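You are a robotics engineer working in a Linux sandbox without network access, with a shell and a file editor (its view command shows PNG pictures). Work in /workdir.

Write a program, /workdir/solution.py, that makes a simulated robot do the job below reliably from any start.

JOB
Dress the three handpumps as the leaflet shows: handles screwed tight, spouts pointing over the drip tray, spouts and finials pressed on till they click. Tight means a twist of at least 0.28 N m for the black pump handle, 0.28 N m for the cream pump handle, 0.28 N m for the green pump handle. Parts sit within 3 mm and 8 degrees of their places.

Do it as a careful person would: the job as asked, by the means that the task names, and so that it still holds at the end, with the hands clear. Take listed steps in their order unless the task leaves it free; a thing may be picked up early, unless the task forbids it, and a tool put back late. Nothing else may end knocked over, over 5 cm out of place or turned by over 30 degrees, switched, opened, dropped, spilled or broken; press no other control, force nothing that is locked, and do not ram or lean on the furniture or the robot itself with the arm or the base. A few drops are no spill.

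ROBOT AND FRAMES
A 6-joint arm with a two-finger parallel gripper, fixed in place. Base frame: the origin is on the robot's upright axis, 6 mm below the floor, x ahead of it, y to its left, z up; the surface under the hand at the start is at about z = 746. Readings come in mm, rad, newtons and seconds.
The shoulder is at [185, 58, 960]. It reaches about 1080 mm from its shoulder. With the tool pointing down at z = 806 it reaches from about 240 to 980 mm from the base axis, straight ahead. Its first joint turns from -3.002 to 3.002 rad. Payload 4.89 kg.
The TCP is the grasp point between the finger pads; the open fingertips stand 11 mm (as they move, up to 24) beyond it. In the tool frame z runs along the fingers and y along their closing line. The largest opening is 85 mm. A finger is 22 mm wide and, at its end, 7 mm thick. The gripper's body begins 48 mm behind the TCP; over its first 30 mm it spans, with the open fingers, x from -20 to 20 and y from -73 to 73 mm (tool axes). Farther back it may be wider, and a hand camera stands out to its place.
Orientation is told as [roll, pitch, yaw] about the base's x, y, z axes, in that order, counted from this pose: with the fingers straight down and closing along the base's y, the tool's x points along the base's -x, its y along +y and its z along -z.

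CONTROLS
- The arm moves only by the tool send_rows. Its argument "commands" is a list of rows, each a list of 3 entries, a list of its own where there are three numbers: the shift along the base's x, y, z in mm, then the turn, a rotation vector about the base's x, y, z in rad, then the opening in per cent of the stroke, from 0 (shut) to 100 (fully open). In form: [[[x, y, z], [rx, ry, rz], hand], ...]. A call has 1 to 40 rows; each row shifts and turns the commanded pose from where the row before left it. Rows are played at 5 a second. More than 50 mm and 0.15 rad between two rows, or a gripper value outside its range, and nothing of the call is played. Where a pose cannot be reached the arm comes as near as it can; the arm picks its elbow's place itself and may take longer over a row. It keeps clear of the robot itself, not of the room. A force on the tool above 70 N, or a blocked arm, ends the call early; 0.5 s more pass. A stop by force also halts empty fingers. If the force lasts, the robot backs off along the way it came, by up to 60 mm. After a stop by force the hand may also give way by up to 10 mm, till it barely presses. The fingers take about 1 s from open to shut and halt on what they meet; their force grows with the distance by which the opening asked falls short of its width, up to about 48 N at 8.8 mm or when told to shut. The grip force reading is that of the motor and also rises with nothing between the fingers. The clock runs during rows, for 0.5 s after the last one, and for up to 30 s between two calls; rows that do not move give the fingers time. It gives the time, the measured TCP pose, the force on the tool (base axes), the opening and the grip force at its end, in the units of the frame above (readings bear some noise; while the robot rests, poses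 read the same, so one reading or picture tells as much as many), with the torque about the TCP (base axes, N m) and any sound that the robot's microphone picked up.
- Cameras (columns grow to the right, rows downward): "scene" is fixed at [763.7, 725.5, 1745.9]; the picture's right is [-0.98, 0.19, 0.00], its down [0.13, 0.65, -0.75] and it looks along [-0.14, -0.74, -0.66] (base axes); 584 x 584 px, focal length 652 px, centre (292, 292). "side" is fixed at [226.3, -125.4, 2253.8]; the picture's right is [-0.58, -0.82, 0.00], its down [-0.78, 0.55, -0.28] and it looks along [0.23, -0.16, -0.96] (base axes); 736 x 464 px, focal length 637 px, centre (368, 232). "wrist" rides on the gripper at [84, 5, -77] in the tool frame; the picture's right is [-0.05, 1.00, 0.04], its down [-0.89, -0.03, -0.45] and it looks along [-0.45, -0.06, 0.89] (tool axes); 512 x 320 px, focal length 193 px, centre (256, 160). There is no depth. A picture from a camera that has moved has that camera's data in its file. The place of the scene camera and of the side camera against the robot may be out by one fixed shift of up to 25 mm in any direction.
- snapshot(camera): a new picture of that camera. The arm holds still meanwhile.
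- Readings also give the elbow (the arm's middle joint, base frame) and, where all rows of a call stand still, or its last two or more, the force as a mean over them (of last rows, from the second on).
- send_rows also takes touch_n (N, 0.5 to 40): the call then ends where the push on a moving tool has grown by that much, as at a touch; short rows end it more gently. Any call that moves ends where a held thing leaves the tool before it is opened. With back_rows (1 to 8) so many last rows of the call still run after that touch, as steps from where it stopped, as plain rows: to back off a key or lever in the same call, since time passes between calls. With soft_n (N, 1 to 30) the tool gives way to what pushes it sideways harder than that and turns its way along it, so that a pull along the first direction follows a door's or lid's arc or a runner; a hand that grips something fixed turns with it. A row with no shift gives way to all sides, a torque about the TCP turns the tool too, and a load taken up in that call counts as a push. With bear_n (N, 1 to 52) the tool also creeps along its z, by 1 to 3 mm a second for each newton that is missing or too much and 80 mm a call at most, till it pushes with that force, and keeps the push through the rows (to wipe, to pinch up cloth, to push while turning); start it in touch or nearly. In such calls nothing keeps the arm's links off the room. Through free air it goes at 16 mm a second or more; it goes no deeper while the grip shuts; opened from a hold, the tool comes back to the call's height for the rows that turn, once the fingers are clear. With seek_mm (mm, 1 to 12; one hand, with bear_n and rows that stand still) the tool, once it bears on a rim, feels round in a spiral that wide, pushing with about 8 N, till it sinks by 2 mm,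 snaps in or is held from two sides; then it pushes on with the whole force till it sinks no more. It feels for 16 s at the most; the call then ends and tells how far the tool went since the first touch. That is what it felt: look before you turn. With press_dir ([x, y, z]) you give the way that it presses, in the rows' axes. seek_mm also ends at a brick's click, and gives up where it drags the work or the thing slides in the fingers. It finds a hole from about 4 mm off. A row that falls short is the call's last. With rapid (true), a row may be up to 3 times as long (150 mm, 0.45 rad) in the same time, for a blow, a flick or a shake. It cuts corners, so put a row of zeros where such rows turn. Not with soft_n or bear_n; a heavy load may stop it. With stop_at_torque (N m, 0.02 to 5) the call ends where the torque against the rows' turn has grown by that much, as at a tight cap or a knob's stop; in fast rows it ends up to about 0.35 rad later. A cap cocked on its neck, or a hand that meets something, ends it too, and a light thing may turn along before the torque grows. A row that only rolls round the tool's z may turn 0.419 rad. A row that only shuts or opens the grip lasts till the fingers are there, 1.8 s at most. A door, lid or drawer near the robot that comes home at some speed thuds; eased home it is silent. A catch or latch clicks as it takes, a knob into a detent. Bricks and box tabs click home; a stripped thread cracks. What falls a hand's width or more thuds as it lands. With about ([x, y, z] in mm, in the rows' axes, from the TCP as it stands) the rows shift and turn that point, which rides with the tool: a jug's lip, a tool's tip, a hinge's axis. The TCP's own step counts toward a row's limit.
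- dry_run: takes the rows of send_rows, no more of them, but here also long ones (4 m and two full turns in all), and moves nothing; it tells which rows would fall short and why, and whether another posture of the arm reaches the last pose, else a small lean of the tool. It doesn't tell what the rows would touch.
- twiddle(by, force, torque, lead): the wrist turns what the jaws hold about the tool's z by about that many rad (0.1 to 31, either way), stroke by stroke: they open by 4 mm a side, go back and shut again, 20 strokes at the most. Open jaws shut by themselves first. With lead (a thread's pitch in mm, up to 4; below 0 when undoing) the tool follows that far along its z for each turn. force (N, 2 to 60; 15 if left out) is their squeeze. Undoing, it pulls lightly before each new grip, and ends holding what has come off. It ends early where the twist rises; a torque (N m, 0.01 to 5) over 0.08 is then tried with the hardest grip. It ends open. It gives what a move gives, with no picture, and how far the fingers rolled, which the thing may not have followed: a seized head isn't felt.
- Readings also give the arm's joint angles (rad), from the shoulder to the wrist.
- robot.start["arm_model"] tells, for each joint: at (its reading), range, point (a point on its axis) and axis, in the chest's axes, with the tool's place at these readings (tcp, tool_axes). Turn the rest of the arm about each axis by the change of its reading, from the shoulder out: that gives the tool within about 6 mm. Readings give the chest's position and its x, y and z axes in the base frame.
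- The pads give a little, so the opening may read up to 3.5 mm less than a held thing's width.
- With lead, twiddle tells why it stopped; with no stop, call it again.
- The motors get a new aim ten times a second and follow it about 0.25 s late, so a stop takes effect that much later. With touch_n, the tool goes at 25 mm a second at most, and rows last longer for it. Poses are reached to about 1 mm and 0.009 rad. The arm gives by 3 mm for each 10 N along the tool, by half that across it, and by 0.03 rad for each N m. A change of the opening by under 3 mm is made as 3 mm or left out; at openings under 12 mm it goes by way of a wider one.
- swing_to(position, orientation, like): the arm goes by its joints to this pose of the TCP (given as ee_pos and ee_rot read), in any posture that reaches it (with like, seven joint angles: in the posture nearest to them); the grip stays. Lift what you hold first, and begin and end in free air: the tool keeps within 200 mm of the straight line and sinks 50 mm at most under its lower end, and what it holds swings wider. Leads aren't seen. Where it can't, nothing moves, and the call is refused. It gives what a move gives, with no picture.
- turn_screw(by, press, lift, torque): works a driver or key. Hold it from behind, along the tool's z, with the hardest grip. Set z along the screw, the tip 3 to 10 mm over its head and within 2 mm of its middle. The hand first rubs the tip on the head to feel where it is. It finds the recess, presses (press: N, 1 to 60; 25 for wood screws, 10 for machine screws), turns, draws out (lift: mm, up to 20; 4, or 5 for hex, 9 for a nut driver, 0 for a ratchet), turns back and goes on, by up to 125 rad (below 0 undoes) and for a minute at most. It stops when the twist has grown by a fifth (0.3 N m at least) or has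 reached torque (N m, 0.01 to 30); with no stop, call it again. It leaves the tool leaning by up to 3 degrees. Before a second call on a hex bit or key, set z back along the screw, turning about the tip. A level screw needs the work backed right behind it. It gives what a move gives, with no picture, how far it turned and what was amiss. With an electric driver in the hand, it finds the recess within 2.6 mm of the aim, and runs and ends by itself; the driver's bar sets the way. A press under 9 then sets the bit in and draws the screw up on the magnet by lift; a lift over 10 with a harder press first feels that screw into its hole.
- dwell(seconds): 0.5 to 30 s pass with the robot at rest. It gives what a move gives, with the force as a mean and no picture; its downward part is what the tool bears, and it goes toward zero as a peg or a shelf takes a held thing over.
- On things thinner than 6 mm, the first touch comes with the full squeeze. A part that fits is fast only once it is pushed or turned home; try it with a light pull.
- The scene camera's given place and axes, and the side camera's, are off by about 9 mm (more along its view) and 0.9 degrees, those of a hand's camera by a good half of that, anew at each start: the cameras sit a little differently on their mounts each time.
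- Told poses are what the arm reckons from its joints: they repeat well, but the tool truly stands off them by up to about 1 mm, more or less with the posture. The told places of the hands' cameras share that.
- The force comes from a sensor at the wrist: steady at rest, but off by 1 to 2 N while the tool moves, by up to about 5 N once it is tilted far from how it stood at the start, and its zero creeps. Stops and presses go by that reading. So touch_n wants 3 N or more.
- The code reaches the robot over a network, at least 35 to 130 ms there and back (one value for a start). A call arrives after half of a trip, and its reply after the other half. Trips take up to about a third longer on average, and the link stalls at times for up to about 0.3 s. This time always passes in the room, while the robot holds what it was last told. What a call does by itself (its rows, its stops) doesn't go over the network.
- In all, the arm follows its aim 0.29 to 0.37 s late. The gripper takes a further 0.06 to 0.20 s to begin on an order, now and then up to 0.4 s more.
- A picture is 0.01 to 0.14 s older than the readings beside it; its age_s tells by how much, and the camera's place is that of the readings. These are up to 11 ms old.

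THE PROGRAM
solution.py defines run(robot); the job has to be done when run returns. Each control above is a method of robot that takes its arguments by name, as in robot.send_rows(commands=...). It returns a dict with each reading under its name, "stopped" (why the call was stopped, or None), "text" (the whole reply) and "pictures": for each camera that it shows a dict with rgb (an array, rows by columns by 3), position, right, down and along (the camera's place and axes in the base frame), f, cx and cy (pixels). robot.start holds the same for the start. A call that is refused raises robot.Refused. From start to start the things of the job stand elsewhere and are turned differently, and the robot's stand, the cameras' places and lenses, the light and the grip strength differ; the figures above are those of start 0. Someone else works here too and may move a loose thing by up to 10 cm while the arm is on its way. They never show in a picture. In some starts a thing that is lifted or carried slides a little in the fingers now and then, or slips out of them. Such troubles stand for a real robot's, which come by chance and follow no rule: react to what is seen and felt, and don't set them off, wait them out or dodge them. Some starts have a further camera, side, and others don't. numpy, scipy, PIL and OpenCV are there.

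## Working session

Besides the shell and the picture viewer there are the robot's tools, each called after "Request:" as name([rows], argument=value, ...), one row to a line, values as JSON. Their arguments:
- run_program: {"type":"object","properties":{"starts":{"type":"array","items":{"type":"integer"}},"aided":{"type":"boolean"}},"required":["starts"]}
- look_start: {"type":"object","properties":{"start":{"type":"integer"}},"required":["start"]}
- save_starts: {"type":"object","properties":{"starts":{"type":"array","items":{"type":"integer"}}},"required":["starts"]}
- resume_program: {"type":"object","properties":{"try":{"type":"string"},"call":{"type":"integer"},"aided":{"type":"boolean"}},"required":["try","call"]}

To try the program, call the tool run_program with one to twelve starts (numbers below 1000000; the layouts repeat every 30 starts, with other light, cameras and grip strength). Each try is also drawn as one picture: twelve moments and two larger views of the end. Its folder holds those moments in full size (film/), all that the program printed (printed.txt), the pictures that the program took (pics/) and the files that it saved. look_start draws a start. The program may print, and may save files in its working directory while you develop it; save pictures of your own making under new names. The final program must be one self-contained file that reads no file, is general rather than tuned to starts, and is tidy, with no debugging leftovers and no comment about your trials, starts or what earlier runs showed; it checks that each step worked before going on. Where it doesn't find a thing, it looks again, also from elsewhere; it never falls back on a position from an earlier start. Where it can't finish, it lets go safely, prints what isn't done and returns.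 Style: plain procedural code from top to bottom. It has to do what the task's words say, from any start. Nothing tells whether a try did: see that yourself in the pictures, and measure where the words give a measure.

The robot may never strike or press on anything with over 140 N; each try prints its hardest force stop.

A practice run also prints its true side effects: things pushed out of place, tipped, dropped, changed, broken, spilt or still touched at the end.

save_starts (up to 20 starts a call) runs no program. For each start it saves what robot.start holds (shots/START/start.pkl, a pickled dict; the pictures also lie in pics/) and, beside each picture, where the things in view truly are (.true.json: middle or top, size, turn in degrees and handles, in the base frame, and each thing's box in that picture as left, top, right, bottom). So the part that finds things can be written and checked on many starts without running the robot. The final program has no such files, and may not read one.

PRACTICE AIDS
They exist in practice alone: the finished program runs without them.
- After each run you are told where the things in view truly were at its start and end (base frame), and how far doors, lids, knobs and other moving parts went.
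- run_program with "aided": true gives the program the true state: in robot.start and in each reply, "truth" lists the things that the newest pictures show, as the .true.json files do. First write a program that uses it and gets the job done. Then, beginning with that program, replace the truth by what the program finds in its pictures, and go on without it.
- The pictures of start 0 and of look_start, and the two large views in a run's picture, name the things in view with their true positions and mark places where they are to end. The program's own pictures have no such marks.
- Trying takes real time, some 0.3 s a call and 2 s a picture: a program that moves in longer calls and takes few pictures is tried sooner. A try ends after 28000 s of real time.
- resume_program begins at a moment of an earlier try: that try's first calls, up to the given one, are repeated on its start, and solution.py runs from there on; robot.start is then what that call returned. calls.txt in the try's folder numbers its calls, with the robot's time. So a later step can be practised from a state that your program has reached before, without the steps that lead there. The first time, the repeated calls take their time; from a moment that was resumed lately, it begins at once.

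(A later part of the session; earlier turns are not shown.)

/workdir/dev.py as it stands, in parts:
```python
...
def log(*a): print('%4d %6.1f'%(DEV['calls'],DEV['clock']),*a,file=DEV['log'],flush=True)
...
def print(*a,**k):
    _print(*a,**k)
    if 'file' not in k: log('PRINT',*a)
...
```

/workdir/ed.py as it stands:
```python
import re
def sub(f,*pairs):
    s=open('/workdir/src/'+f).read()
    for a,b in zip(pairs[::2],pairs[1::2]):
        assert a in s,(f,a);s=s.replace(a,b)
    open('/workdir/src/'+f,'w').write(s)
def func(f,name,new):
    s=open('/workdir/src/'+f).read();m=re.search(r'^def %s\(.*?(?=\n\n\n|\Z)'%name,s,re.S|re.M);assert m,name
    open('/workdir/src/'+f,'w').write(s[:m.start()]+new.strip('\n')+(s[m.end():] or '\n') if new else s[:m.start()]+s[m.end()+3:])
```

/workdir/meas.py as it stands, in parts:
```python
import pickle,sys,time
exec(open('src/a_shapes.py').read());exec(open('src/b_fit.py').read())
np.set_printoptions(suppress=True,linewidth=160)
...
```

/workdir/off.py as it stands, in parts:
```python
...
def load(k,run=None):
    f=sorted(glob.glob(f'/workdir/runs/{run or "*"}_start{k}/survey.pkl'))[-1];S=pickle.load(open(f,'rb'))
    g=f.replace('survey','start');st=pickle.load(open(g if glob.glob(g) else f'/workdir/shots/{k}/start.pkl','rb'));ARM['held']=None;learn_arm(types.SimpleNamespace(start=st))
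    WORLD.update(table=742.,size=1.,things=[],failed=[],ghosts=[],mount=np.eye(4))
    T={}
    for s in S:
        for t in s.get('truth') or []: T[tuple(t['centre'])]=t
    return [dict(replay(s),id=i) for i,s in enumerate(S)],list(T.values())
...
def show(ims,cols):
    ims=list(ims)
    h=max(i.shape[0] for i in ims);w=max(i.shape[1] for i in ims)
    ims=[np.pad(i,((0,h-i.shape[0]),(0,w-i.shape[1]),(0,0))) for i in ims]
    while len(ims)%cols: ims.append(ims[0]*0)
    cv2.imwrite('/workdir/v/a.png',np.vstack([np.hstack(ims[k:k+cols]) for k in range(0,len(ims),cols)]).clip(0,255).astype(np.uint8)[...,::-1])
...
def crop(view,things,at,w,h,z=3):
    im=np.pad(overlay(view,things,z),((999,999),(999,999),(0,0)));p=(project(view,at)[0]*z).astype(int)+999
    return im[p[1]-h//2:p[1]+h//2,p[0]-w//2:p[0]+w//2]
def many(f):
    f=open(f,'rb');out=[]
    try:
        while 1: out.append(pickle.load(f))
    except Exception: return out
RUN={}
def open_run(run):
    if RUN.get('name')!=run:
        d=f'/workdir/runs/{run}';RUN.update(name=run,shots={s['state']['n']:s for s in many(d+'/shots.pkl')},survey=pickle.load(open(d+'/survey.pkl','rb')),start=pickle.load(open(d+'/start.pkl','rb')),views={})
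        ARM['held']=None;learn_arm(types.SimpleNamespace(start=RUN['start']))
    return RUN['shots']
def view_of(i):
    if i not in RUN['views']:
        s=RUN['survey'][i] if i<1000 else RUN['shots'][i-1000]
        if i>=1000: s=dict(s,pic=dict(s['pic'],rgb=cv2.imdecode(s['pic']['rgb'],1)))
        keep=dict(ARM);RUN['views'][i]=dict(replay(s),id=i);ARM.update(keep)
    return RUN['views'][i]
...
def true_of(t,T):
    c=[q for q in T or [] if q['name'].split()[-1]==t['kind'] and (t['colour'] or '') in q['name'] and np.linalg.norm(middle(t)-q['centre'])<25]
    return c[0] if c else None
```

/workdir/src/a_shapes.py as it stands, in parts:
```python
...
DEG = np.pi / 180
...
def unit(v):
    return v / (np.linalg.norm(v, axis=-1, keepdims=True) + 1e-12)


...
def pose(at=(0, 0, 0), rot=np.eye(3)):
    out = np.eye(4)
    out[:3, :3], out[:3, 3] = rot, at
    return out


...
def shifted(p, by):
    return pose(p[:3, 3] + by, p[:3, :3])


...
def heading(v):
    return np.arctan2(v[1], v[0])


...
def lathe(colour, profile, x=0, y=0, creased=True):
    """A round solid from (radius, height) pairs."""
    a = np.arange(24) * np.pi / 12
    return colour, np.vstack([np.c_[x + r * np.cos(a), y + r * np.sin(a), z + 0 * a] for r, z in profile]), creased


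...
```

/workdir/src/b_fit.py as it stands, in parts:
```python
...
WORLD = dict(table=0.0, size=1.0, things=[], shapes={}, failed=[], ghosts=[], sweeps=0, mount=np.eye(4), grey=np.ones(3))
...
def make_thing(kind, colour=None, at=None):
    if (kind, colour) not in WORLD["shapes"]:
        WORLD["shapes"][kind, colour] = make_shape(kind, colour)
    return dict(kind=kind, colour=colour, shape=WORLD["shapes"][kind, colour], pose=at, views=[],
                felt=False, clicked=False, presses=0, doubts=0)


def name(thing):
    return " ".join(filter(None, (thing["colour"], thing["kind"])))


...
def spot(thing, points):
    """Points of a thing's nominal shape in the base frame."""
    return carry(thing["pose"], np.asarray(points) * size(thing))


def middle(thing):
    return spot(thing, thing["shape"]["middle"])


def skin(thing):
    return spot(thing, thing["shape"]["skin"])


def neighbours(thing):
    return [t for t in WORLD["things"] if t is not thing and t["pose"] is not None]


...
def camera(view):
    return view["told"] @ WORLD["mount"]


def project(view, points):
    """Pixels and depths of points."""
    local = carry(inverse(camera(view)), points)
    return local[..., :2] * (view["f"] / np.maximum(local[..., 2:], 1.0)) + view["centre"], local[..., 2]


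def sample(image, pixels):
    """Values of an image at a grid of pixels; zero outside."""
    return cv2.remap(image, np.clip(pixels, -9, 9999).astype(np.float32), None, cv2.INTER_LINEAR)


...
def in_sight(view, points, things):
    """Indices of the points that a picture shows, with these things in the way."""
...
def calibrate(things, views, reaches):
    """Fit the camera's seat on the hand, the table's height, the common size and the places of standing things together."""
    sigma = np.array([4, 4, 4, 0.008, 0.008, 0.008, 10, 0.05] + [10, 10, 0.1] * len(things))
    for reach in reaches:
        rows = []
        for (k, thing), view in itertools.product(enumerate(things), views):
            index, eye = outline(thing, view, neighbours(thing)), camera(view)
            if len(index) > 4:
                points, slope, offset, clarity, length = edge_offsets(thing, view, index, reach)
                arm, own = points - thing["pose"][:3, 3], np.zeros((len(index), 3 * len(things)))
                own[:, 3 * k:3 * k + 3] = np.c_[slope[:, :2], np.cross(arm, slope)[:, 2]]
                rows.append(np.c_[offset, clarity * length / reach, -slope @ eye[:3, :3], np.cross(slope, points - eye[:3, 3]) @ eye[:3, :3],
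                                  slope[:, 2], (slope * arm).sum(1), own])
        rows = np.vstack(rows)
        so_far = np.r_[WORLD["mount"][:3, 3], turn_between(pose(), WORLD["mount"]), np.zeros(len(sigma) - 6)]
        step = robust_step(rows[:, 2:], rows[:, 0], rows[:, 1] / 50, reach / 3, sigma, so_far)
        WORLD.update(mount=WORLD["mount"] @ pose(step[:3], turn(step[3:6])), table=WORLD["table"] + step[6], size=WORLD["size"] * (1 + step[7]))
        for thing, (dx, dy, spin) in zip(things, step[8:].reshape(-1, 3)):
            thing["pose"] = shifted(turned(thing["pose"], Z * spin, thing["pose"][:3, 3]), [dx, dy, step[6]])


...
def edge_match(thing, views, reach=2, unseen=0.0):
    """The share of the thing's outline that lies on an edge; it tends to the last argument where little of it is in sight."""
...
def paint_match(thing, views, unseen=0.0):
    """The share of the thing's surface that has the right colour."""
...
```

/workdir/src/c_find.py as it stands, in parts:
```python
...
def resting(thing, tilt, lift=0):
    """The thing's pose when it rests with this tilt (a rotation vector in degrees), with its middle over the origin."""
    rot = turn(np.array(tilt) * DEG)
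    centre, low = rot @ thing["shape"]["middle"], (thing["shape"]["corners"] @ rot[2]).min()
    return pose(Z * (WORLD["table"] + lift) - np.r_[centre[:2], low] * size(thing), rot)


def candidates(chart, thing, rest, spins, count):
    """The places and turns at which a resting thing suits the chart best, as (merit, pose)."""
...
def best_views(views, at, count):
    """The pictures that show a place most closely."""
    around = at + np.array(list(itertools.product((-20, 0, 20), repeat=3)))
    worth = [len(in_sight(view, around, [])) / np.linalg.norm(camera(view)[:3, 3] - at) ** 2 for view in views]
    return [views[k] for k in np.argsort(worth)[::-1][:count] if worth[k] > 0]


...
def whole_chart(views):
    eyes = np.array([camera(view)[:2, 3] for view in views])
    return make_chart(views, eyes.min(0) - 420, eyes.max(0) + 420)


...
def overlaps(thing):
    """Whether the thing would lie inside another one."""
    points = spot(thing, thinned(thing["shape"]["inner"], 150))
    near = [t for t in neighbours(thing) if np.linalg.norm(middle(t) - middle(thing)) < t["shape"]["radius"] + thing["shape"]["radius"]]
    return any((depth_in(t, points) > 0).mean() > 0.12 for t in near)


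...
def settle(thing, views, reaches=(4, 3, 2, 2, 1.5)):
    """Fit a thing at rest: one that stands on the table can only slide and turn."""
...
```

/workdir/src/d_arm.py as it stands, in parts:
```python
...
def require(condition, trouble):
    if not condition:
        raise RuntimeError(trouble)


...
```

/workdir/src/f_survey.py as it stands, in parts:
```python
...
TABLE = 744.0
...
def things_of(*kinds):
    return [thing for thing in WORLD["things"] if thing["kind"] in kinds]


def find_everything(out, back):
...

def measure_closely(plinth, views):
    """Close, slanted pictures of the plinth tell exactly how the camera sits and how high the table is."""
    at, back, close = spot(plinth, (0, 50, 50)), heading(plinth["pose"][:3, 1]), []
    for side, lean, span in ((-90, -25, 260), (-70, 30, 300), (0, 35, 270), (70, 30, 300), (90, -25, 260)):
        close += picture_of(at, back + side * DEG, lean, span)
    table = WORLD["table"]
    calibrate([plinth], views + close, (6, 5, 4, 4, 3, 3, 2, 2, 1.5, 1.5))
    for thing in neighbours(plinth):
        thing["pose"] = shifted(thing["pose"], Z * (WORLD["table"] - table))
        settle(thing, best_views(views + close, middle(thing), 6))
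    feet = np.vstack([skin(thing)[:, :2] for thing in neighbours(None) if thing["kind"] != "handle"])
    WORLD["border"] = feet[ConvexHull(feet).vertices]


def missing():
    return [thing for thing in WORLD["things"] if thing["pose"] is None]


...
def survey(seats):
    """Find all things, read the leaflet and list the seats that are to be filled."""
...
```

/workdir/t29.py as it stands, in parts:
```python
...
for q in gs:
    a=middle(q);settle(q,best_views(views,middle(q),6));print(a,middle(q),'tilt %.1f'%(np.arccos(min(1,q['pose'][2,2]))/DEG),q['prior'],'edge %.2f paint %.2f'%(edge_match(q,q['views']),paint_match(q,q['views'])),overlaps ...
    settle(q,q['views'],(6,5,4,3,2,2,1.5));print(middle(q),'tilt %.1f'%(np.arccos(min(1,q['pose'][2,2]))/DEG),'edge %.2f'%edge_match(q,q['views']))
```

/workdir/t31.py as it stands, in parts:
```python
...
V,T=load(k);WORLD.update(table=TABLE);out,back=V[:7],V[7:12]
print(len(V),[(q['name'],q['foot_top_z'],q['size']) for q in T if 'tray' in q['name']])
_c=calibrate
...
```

View /workdir/v/a.png

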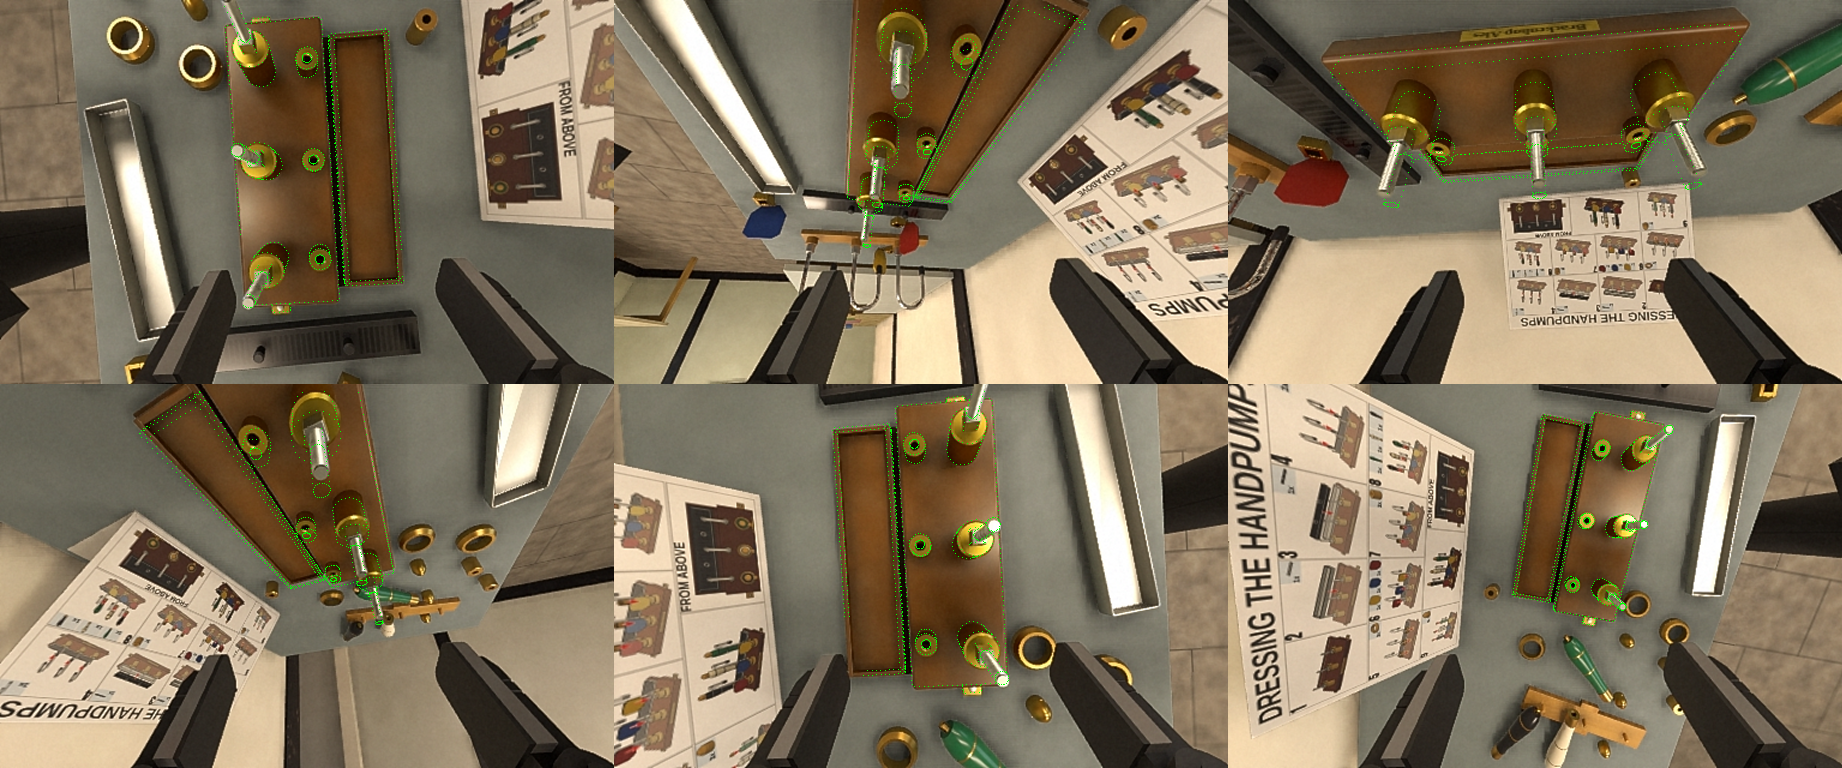

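```bash
cd /workdir; export OMP_NUM_THREADS=1 OPENBLAS_NUM_THREADS=1
cat > /tmp/e.py <<'EOF'
from ed import *
func('f_survey.py','measure_closely','''def set_table(height, view):
    """Take the table to be at this height, and the camera to sit so much higher on the hand that this view stays the same."""
    rise = height - WORLD["table"]
    WORLD.update(table=height, mount=WORLD["mount"] @ pose(rise * camera(view)[2, :3]))
    for thing in neighbours(None):
        thing["pose"] = shifted(thing["pose"], rise * Z)


def measure_closely(plinth, views):
    """Close, slanted pictures of the plinth tell exactly how the camera sits and how high the table is."""
    set_table(TABLE, views[0])
    at, back, close, tried = spot(plinth, (0, 50, 50)), heading(plinth["pose"][:3, 1]), [], []
    for side, lean, span in ((-90, -25, 260), (-70, 30, 300), (0, 35, 270), (70, 30, 300), (90, -25, 260)):
        close += picture_of(at, back + side * DEG, lean, span)
    for table in TABLE + np.arange(-30, 31, 2):
        set_table(table, views[0])
        tried.append((edge_match(plinth, close, 4), table))
    table = max(tried)[1]
    set_table(table, views[0])
    calibrate([plinth], views + close, (6, 5, 4, 4, 3, 3, 2, 2, 1.5, 1.5))
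    require(edge_match(plinth, close) > 0.5, "the plinth could not be measured")
    for thing in neighbours(plinth):
        thing["pose"] = shifted(thing["pose"], Z * (WORLD["table"] - table))
        settle(thing, best_views(views + close, middle(thing), 6))
    feet = np.vstack([skin(thing)[:, :2] for thing in neighbours(None) if thing["kind"] != "handle"])
    WORLD["border"] = feet[ConvexHull(feet).vertices]
''')
sub('b_fit.py','sigma = np.array([4, 4, 4, 0.008','sigma = np.array([4, 4, 10, 0.008')
EOF
PYTHONPATH=. python3 /tmp/e.py
cat > t32.py <<'EOF'
"""whole survey offline vs truth: t32.py part nparts"""
from off import *
import os
runs={}
for f in sorted(glob.glob('runs/0[2-9]*_start*/survey.pkl')):
    d=f.split('/')[1]
    if int(d[:3])>=24 and os.path.exists(f.replace('survey','start')): runs[int(d.split('start')[1])]=d[:3]
ks=sorted(runs)[int(sys.argv[1])::int(sys.argv[2])] if sys.argv[1]!='k' else [int(a) for a in sys.argv[2:]]
for k in ks:
    V,T=load(k,runs[k]);WORLD.update(table=TABLE);out,back=V[:7],V[7:12]
    if len(V)<17: print(k,'short',len(V));continue
    P=find_everything(out,back)[0];t0=WORLD['table'];it=iter(V[12:17])
    picture_of=lambda *a:[next(it)]
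    try: measure_closely(P,out+back)
    except RuntimeError as e: print(k,e)
    tz=np.mean([q['foot_top_z'][0] for q in T if 'handle' not in q['name'].split()[-1] and 'spout' not in q['name']])
    E={}
    for t in WORLD['things']:
        q=t['pose'] is not None and t['kind'] in('tray','grid','collar','ferrule','finial','handle') and true_of(t,T)
        if q: E[t['kind']]=max(E.get(t['kind'],0),np.linalg.norm((middle(t)-q['centre'])[:2]))
    print(k,'first %.1f table err %.1f'%(t0-tz,WORLD['table']-tz),'close %.2f min %.2f'%(edge_match(P,V[12:17]),min(edge_match(P,[v]) for v in V[12:17])),WORLD['mount'][:3,3].round(),' '.join('%s %.1f'%(a[:3],b) for a,b in E.items()),[name(t) for t in missing()] or '','low',[(name(t),round(float(t['score']),2)) for t in neighbours(None) if t.get('score',1)<.45] or '',flush=True)
EOF
python3 t32.py k 81; (python3 t32.py 0 2 > /tmp/a0.txt 2>&1 &) ; grep -E "PLAN|REVIEW" runs/040_start85/log.txt | cut -c1-170 | head -32;  grep -E "PLAN|REVIEW" runs/040_start86/log.txt | cut -c1-170 | head -32
```

```text
  58  147.6 REVIEW [('ferrule', None, 0.0)]
  58  147.6 PLAN cream handle ASIDE c1 12-/11- hold (0, 0, 110) open 54/52 r 900 cpu 22
 116  302.9 REVIEW [('ferrule', None, 0.0)]
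 116  302.9 PLAN tray seat c0 0/0 hold (0, -28, 14) open 20/18 r 753 cpu 1
 147  368.1 PLAN grid seat c3 0/0 hold (-55, 0, 23) open 30/28 r 572 cpu 0
 168  403.1 PLAN spout seat c6 24/26 hold (0, 0, 38) open 28/26 r 640 cpu 20
 203  477.9 PLAN spout seat c6 24/26 hold (0, 0, 38) open 28/26 r 729 cpu 12
 234  540.1 PLAN spout seat c6 24/26 hold (0, 0, 38) open 28/26 r 822 cpu 4
 276  640.8 REVIEW [('ferrule', None, 0.0)]
 276  640.8 PLAN spout seat c9 24/26 hold (0, 0, 38) open 28/26 r 824 cpu 8
 305  707.2 PLAN collar seat c5 33/33 hold (0, 0, 5) open 71/69 r 462 cpu 16
 326  763.6 PLAN collar seat c5 33/33 hold (0, 0, 5) open 71/69 r 623 cpu 10
 349  820.1 PLAN collar seat c6 33/33 hold (0, 0, 5) open 71/69 r 898 cpu 5
 370  867.4 PLAN red clip seat c4 24-/24- hold (0, -35.5, 52) open 22/20 r 961 cpu 0
 389  907.8 PLAN blue clip seat c0 0/0 hold (0, -35.5, 52) open 22/20 r 514 cpu 0
 430 1000.5 REVIEW [('ferrule', None, 0.0), ('blue clip', [303.0, -475.0, 777.0], 0.54)]
 430 1000.5 PLAN blue clip seat c0 0/0 hold (0, -35.5, 52) open 22/20 r 556 cpu 0
 450 1047.3 PLAN yellow clip seat c1 12-/12- hold (0, -35.5, 52) open 22/20 r 878 cpu 0
 496 1136.8 REVIEW [('ferrule', None, 0.0)]
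 496 1136.8 PLAN ferrule seat c0 0/0 hold (0, 0, 14) open 43/41 r 512 cpu 1
 543 1234.3 REVIEW [('ferrule', None, 0.0)]
 568 1293.8 REVIEW [('ferrule', None, 0.0)]
 568 1293.8 PLAN ferrule seat c0 0/0 hold (0, 0, 14) open 43/41 r 612 cpu 0
 613 1385.9 REVIEW [('ferrule', None, 0.0)]
 638 1444.6 REVIEW [('ferrule', None, 0.0)]
 638 1444.6 PLAN False
 663 1503.6 REVIEW [('ferrule', None, 0.0)]
 663 1503.6 PLAN False
 688 1561.7 REVIEW [('ferrule', None, 0.0)]
 688 1561.7 PLAN False
 713 1620.4 REVIEW [('ferrule', None, 0.0)]
 713 1620.4 PLAN False
  59  160.2 REVIEW [('collar', None, 0.0), ('ferrule', None, 0.0)]
  59  160.2 PLAN green handle ASIDE c2 12-/1 hold (0, 0, 126) open 56/54 r 822 cpu 11
 116  314.2 REVIEW [('collar', [682.0, -199.0, 739.0], 0.3), ('ferrule', None, 0.0), ('green handle', [834.0, -221.0, 750.0], 0.51)]
 116  314.2 PLAN tray seat c0 0/0 hold (0, -28, 14) open 20/18 r 435 cpu 1
 149  411.7 PLAN grid seat c2 0/0 hold (-55, 0, 23) open 30/28 r 750 cpu 0
 170  447.8 PLAN spout seat c9 39/39 hold (0, 0, 38) open 28/26 r 608 cpu 23
 202  524.6 PLAN spout seat c9 33/34 hold (0, 0, 38) open 28/26 r 718 cpu 18
 236  600.8 PLAN spout seat c11 24/25 hold (0, 0, 38) open 28/26 r 818 cpu 9
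 267  661.1 PLAN collar seat c5 33/33 hold (0, 0, 5) open 72/70 r 475 cpu 12
 318  780.6 REVIEW [('collar', [506.0, -146.0, 739.0], 0.59), ('ferrule', None, 0.0)]
 318  780.6 PLAN collar seat c5 33-/33- hold (0, 0, 5) open 72/70 r 471 cpu 13
 339  845.6 PLAN collar seat c5 33/33 hold (0, 0, 5) open 72/70 r 835 cpu 6
 361  900.2 PLAN cream handle ASIDE c1 0/1 hold (0, 0, 110) open 55/53 r 659 cpu 8
 420 1035.7 REVIEW [('ferrule', None, 0.0)]
 420 1035.7 PLAN collar seat c5 33/33 hold (0, 0, 5) open 72/70 r 656 cpu 6
 440 1097.1 PLAN red clip seat c0 0/0 hold (0, -35.5, 52) open 22/20 r 630 cpu 0
 461 1138.6 PLAN blue clip seat c0 0/0 hold (0, -35.5, 52) open 22/20 r 444 cpu 0
 485 1179.5 PLAN yellow clip seat c2 12/12 hold (0, -35.5, 52) open 22/20 r 940 cpu 0
 530 1270.7 REVIEW [('ferrule', None, 0.0)]
 530 1270.7 PLAN ferrule seat c0 0/0 hold (0, 0, 14) open 44/42 r 834 cpu 2
 577 1370.9 REVIEW [('ferrule', None, 0.0)]
 602 1430.6 REVIEW [('ferrule', None, 0.0)]
 602 1430.6 PLAN ferrule seat c1 0/0 hold (0, 0, 14) open 44/42 r 814 cpu 2
 645 1526.0 REVIEW [('ferrule', None, 0.0)]
 670 1586.5 REVIEW [('ferrule', None, 0.0)]
 670 1586.5 PLAN False
 695 1647.6 REVIEW [('ferrule', None, 0.0)]
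 695 1647.6 PLAN False
 720 1708.0 REVIEW [('ferrule', None, 0.0)]
 720 1708.0 PLAN False
 745 1769.3 REVIEW [('ferrule', None, 0.0)]
 745 1769.3 PLAN FalseTraceback (most recent call last):
  File "/workdir/t32.py", line 14, in <module>
    try: measure_closely(P,out+back)
         ~~~~~~~~~~~~~~~^^^^^^^^^^^^
  File "<string>", line 1006, in measure_closely
  File "<string>", line 936, in picture_of
  File "<string>", line 926, in travel
  File "<string>", line 818, in play
AttributeError: 'types.SimpleNamespace' object has no attribute 'send_rows'
```

```bash
cd /workdir; export OMP_NUM_THREADS=1 OPENBLAS_NUM_THREADS=1
sed -i 's/^import os$/import os,off/; s/    picture_of=lambda/    off.picture_of=lambda/' t32.py
cat > t33.py <<'EOF'
from off import *
ims=[]
for run,at in (('040_start85',(754,-394)),('040_start86',(979,-65))):
    open_run(run);st=many(f'runs/{run}/fills.pkl')[0];WORLD.update(st['world'])
    WORLD['things']=[{**make_thing(a['kind'],a['colour']),**a,'views':[]} for a in st['things']]
    V=[view_of(i) for i in range(12)];f=[t for t in missing() if t['kind']=='ferrule'][0]
    g=dict(f,pose=pose([*at,WORLD['table']]));B=best_views(V,middle(g),6);settle(g,B)
    print(run,middle(g),'grey',WORLD['grey'],'edge %.2f paint %.2f'%(edge_match(g,B),paint_match(g,B)),overlaps(g),[(name(t),middle(t).round(),round(float(t['score']),2)) for t in things_of('ferrule','finial','collar') if t['pose'] is not None])
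    for t in [g]+[t for t in things_of('ferrule','finial','collar') if t['pose'] is not None]:
        R=[]
        for v in best_views(V,middle(t),6):
            i=in_sight(v,skin(t),[t]);i=i[t['shape']['paint'][i]=='brass']
            if len(i): R.append(sample(v['rgb'],project(v,spot(t,t['shape']['inner'][i]))[0][None])[0])
        tones=np.log(np.vstack(R)/WORLD['grey']+8)@np.array([[1,0,1/3],[-1,1,1/3],[0,-1,1/3]]);print('  ',t['kind'],np.median(tones,0),tones.std(0))
    ch=whole_chart(V);c=candidates(ch,f,resting(f,(0,0,0)),[0],60)
    print([(i,round(float(m),3)) for i,(m,p) in enumerate(c) if np.linalg.norm(p[:2,3]-at)<10],[round(float(m),2) for m,p in c[:12]])
    ims+=[crop(v,WORLD['things'],middle(g),300,300,4) for v in B[:6]]
show(ims,6)
EOF
python3 t33.py & python3 t32.py k 81; wait
```

```text
040_start85 [ 754.1  -394.35  754.56] grey [1.1  1.   0.89] edge 0.64 paint 0.76 True [('collar', array([ 629., -253.,  749.]), 0.56), ('ferrule', array([ 557., -122.,  755.]), 0.58), ('finial', array([ 814., -312.,  755.]), 0.63), ('collar', array([ 406., -310.,  749.]), 0.53), ('ferrule', array([669., -63., 755.]), 0.56), ('finial', array([814., -28., 755.]), 0.55), ('collar', array([ 886., -352.,  749.]), 0.53), ('finial', array([ 755., -395.,  755.]), 0.55)]
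   ferrule [0.16 0.32 4.5 ] [0.06 0.18 0.21]
   collar [0.2  0.39 4.48] [0.08 0.16 0.38]
   ferrule [0.15 0.31 4.68] [0.08 0.18 0.32]
   finial [0.15 0.32 4.45] [0.06 0.16 0.23]
   collar [0.16 0.34 4.63] [0.1  0.16 0.37]
   ferrule [0.15 0.29 4.57] [0.08 0.18 0.31]
   finial [0.13 0.28 4.53] [0.06 0.16 0.24]
   collar [0.22 0.42 4.45] [0.06 0.16 0.2 ]
   finial [0.21 0.51 4.41] [0.08 0.25 0.31]
[(1, 0.467)] [0.51, 0.47, 0.45, 0.37, 0.31, 0.28, 0.25, 0.25, 0.23, 0.2, 0.2, 0.15]
040_start86 [979.7  -64.62 745.06] grey [1.1  1.02 0.89] edge 0.59 paint 0.76 True [('collar', array([897., -24., 739.]), 0.51), ('ferrule', array([ 762., -412.,  745.]), 0.55), ('finial', array([981., -64., 746.]), 0.52), ('collar', array([ 512., -146.,  739.]), 0.48), ('ferrule', array([ 828., -325.,  745.]), 0.55), ('finial', array([503., -69., 746.]), 0.44), ('finial', array([643.,  11., 746.]), 0.44)]
   ferrule [0.12 0.44 4.54] [0.05 0.21 0.2 ]
   collar [0.11 0.34 4.61] [0.05 0.12 0.21]
   ferrule [0.1  0.41 4.52] [0.24 0.18 0.24]
   finial [0.15 0.6  4.46] [0.07 0.29 0.3 ]
   collar [0.12 0.33 4.7 ] [0.07 0.18 0.33]
   ferrule [0.13 0.45 4.54] [0.05 0.2  0.21]
   finial [0.11 0.38 4.69] [0.06 0.24 0.26]
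   finial [0.11 0.41 4.71] [0.07 0.23 0.24]
[(1, 0.394)] [0.45, 0.39, 0.37, 0.25, 0.23, 0.23, 0.21, 0.21, 0.2, 0.2, 0.2, 0.2]
81 first 24.1 table err 1.2 close 0.67 min 0.57 [-1. -4. 23.] tra 0.3 gri 0.7 col 1.9 fer 1.1 fin 0.6 han 1.0  low 
```

View /workdir/v/a.png

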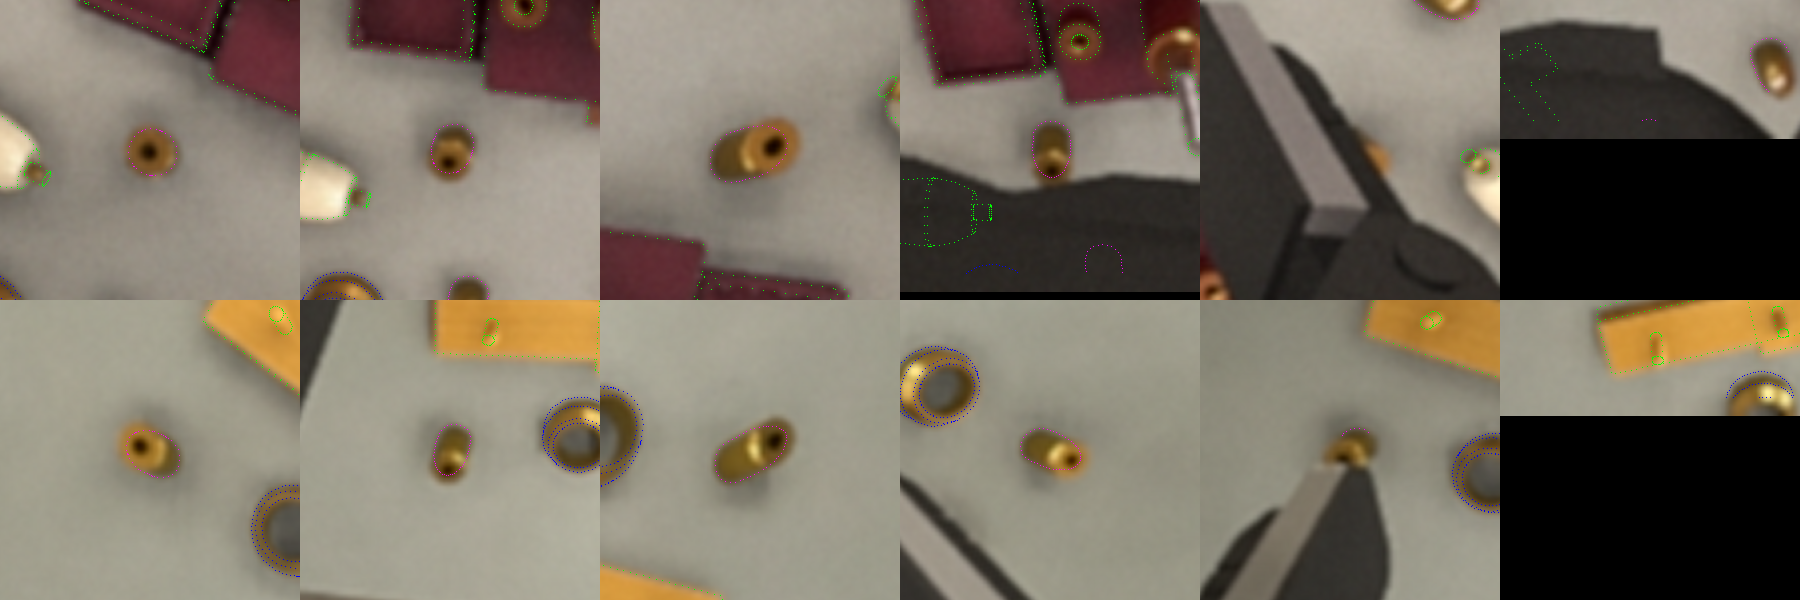

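```bash
cd /workdir; export OMP_NUM_THREADS=1 OPENBLAS_NUM_THREADS=1
cat > t34.py <<'EOF'
from off import *
import os,collections
def shades(thing,views):
    points=spot(thing,np.vstack([28*Z,lathe(None,[(9,28)])[1][::3]]));out=[]
    for view in views:
        if unit(camera(view)[:3,3]-points[0])@thing['pose'][:3,2]>0.65 and len(in_sight(view,points,neighbours(thing)))==len(points):
            light=sample(view['rgb'],project(view,points)[0][None])[0].sum(1)
            out.append(light[0]/np.median(light[1:]))
    return out
S=collections.defaultdict(list)
runs=[f.split('/')[1] for f in sorted(glob.glob('runs/0[34]*_start*/fills.pkl')) if f[5:8] in('030','035','037','038','040')][int(sys.argv[1])::2]
for run in runs:
    sh=open_run(run);st=many(f'runs/{run}/fills.pkl')[0];WORLD.update(st['world'])
    WORLD['things']=[{**make_thing(a['kind'],a['colour']),**a,'views':[]} for a in st['things']]
    V=[view_of(i) for i in range(12)];T=[q for s in RUN['survey'] for q in s['truth'] or [] if 'ferrule' in q['name']]
    for t in things_of('ferrule','finial'):
        if t['pose'] is None: continue
        kind='ferrule' if any(np.linalg.norm((middle(t)-q['centre'])[:2])<12 for q in T) else 'finial'
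        s=shades(t,best_views(V,middle(t),6));S['survey',kind].append((round(float(np.median(s)),2) if s else -1,len(s),run))
        if kind!=t['kind']: print('wrong',run,t['kind'],np.round(s,2))
    for n,s in sh.items():
        q=s['state']
        if q['tag'] in('check','stayed') and q['things'][q['thing']]['kind'] in('ferrule','finial'):
            WORLD.update(q['world']);WORLD['things']=[{**make_thing(a['kind'],a['colour']),**a,'views':[]} for a in q['things']];t=WORLD['things'][q['thing']]
            for x in shades(t,[view_of(n+1000)]): S[q['tag'],t['kind']].append((round(float(x),2),n,run))
for k in sorted(S):
    a=sorted(S[k]);print(k,len(a),'none',sum(x[0]<0 for x in a),'med',a[len(a)//2][0],a[-4:] if k[1]=='ferrule' else [x for x in a if x[0]>0][:4])
EOF
python3 t34.py 0 > /tmp/b0.txt 2>&1 & python3 t34.py 1; wait; cat /tmp/b0.txt
```

```text
wrong 040_start85 finial [0.27 0.26 0.14 0.27]
('check', 'ferrule') 105 none 0 med 0.15 [(0.37, 389, '035_start31'), (0.38, 413, '038_start74'), (0.45, 403, '030_start33'), (0.72, 468, '035_start31')]
('check', 'finial') 107 none 0 med 0.84 [(0.42, 651, '038_start67'), (0.43, 676, '037_start56'), (0.46, 817, '040_start77'), (0.48, 688, '038_start67')]
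('stayed', 'finial') 51 none 0 med 0.88 [(0.45, 584, '030_start51'), (0.54, 608, '030_start51'), (0.57, 637, '038_start67'), (0.57, 638, '030_start33')]
('survey', 'ferrule') 63 none 0 med 0.15 [(0.27, 4, '040_start77'), (0.27, 5, '040_start68'), (0.28, 5, '038_start58'), (0.31, 6, '040_start77')]
('survey', 'finial') 62 none 0 med 1.08 [(0.55, 1, '038_start69'), (0.73, 2, '038_start69'), (0.73, 5, '038_start69'), (0.78, 3, '037_start58')]
wrong 040_start86 finial [0.25 0.34 0.27 0.35]
('check', 'ferrule') 120 none 0 med 0.15 [(0.37, 383, '037_start62'), (0.38, 604, '040_start86'), (1.0, 369, '030_start34'), (1.02, 405, '030_start37')]
('check', 'finial') 116 none 0 med 0.84 [(0.35, 569, '037_start64'), (0.37, 620, '035_start55'), (0.37, 766, '030_start37'), (0.38, 593, '037_start64')]
('stayed', 'ferrule') 2 none 0 med 0.1 [(0.09, 429, '030_start37'), (0.1, 52, '040_start79')]
('stayed', 'finial') 56 none 0 med 0.89 [(0.43, 707, '030_start43'), (0.46, 556, '037_start59'), (0.46, 724, '030_start37'), (0.51, 614, '030_start54')]
('survey', 'ferrule') 66 none 0 med 0.15 [(0.29, 5, '038_start68'), (0.31, 4, '040_start86'), (0.32, 6, '040_start86'), (0.34, 5, '040_start86')]
('survey', 'finial') 65 none 0 med 1.19 [(0.53, 2, '040_start76'), (0.67, 5, '030_start34'), (0.69, 5, '035_start55'), (0.7, 2, '037_start59')]
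```

```bash
cd /workdir; export OMP_NUM_THREADS=1 OPENBLAS_NUM_THREADS=1
sed -i 's/\[(9,28)\]/[(8.5,21)]/' t34.py; grep -n -A6 "^def lathe" src/a_shapes.py; python3 t34.py 0 > /tmp/b0.txt 2>&1 & python3 t34.py 1; wait; cat /tmp/b0.txt
```

```text
83:def lathe(colour, profile, x=0, y=0, creased=True):
84-    """A round solid from (radius, height) pairs."""
85-    a = np.arange(24) * np.pi / 12
86-    return colour, np.vstack([np.c_[x + r * np.cos(a), y + r * np.sin(a), z + 0 * a] for r, z in profile]), creased
87-
88-
89-def tube(colour, radius, path):
wrong 040_start85 finial [0.28 0.26 0.14 0.26]
('check', 'ferrule') 105 none 0 med 0.16 [(0.38, 413, '038_start74'), (0.39, 417, '038_start74'), (0.44, 403, '030_start33'), (0.77, 468, '035_start31')]
('check', 'finial') 107 none 0 med 1.04 [(0.69, 676, '037_start56'), (0.71, 596, '035_start50'), (0.76, 624, '035_start38'), (0.76, 817, '040_start77')]
('stayed', 'finial') 51 none 0 med 1.13 [(0.63, 671, '038_start67'), (0.65, 584, '030_start51'), (0.65, 608, '030_start51'), (0.71, 632, '030_start44')]
('survey', 'ferrule') 63 none 0 med 0.16 [(0.27, 6, '038_start58'), (0.28, 4, '040_start77'), (0.28, 5, '040_start68'), (0.35, 6, '040_start77')]
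('survey', 'finial') 62 none 0 med 1.35 [(0.81, 1, '038_start69'), (0.92, 2, '038_start69'), (0.95, 5, '037_start60'), (0.97, 4, '038_start58')]
wrong 040_start86 finial [0.26 0.38 0.29 0.38]
('check', 'ferrule') 119 none 0 med 0.17 [(0.37, 375, '040_start76'), (0.39, 604, '040_start86'), (0.98, 369, '030_start34'), (1.05, 405, '030_start37')]
('check', 'finial') 116 none 0 med 1.05 [(0.61, 569, '037_start64'), (0.7, 620, '035_start55'), (0.74, 679, '035_start55'), (0.74, 766, '030_start37')]
('stayed', 'ferrule') 2 none 0 med 0.11 [(0.09, 429, '030_start37'), (0.11, 52, '040_start79')]
('stayed', 'finial') 56 none 0 med 1.04 [(0.57, 614, '030_start54'), (0.62, 709, '038_start73'), (0.64, 707, '030_start43'), (0.65, 724, '030_start37')]
('survey', 'ferrule') 66 none 0 med 0.15 [(0.3, 5, '038_start68'), (0.33, 4, '040_start86'), (0.33, 5, '040_start86'), (0.35, 6, '040_start86')]
('survey', 'finial') 65 none 0 med 1.48 [(0.82, 2, '040_start76'), (0.92, 5, '035_start55'), (0.95, 2, '037_start59'), (0.95, 3, '037_start57')]
```

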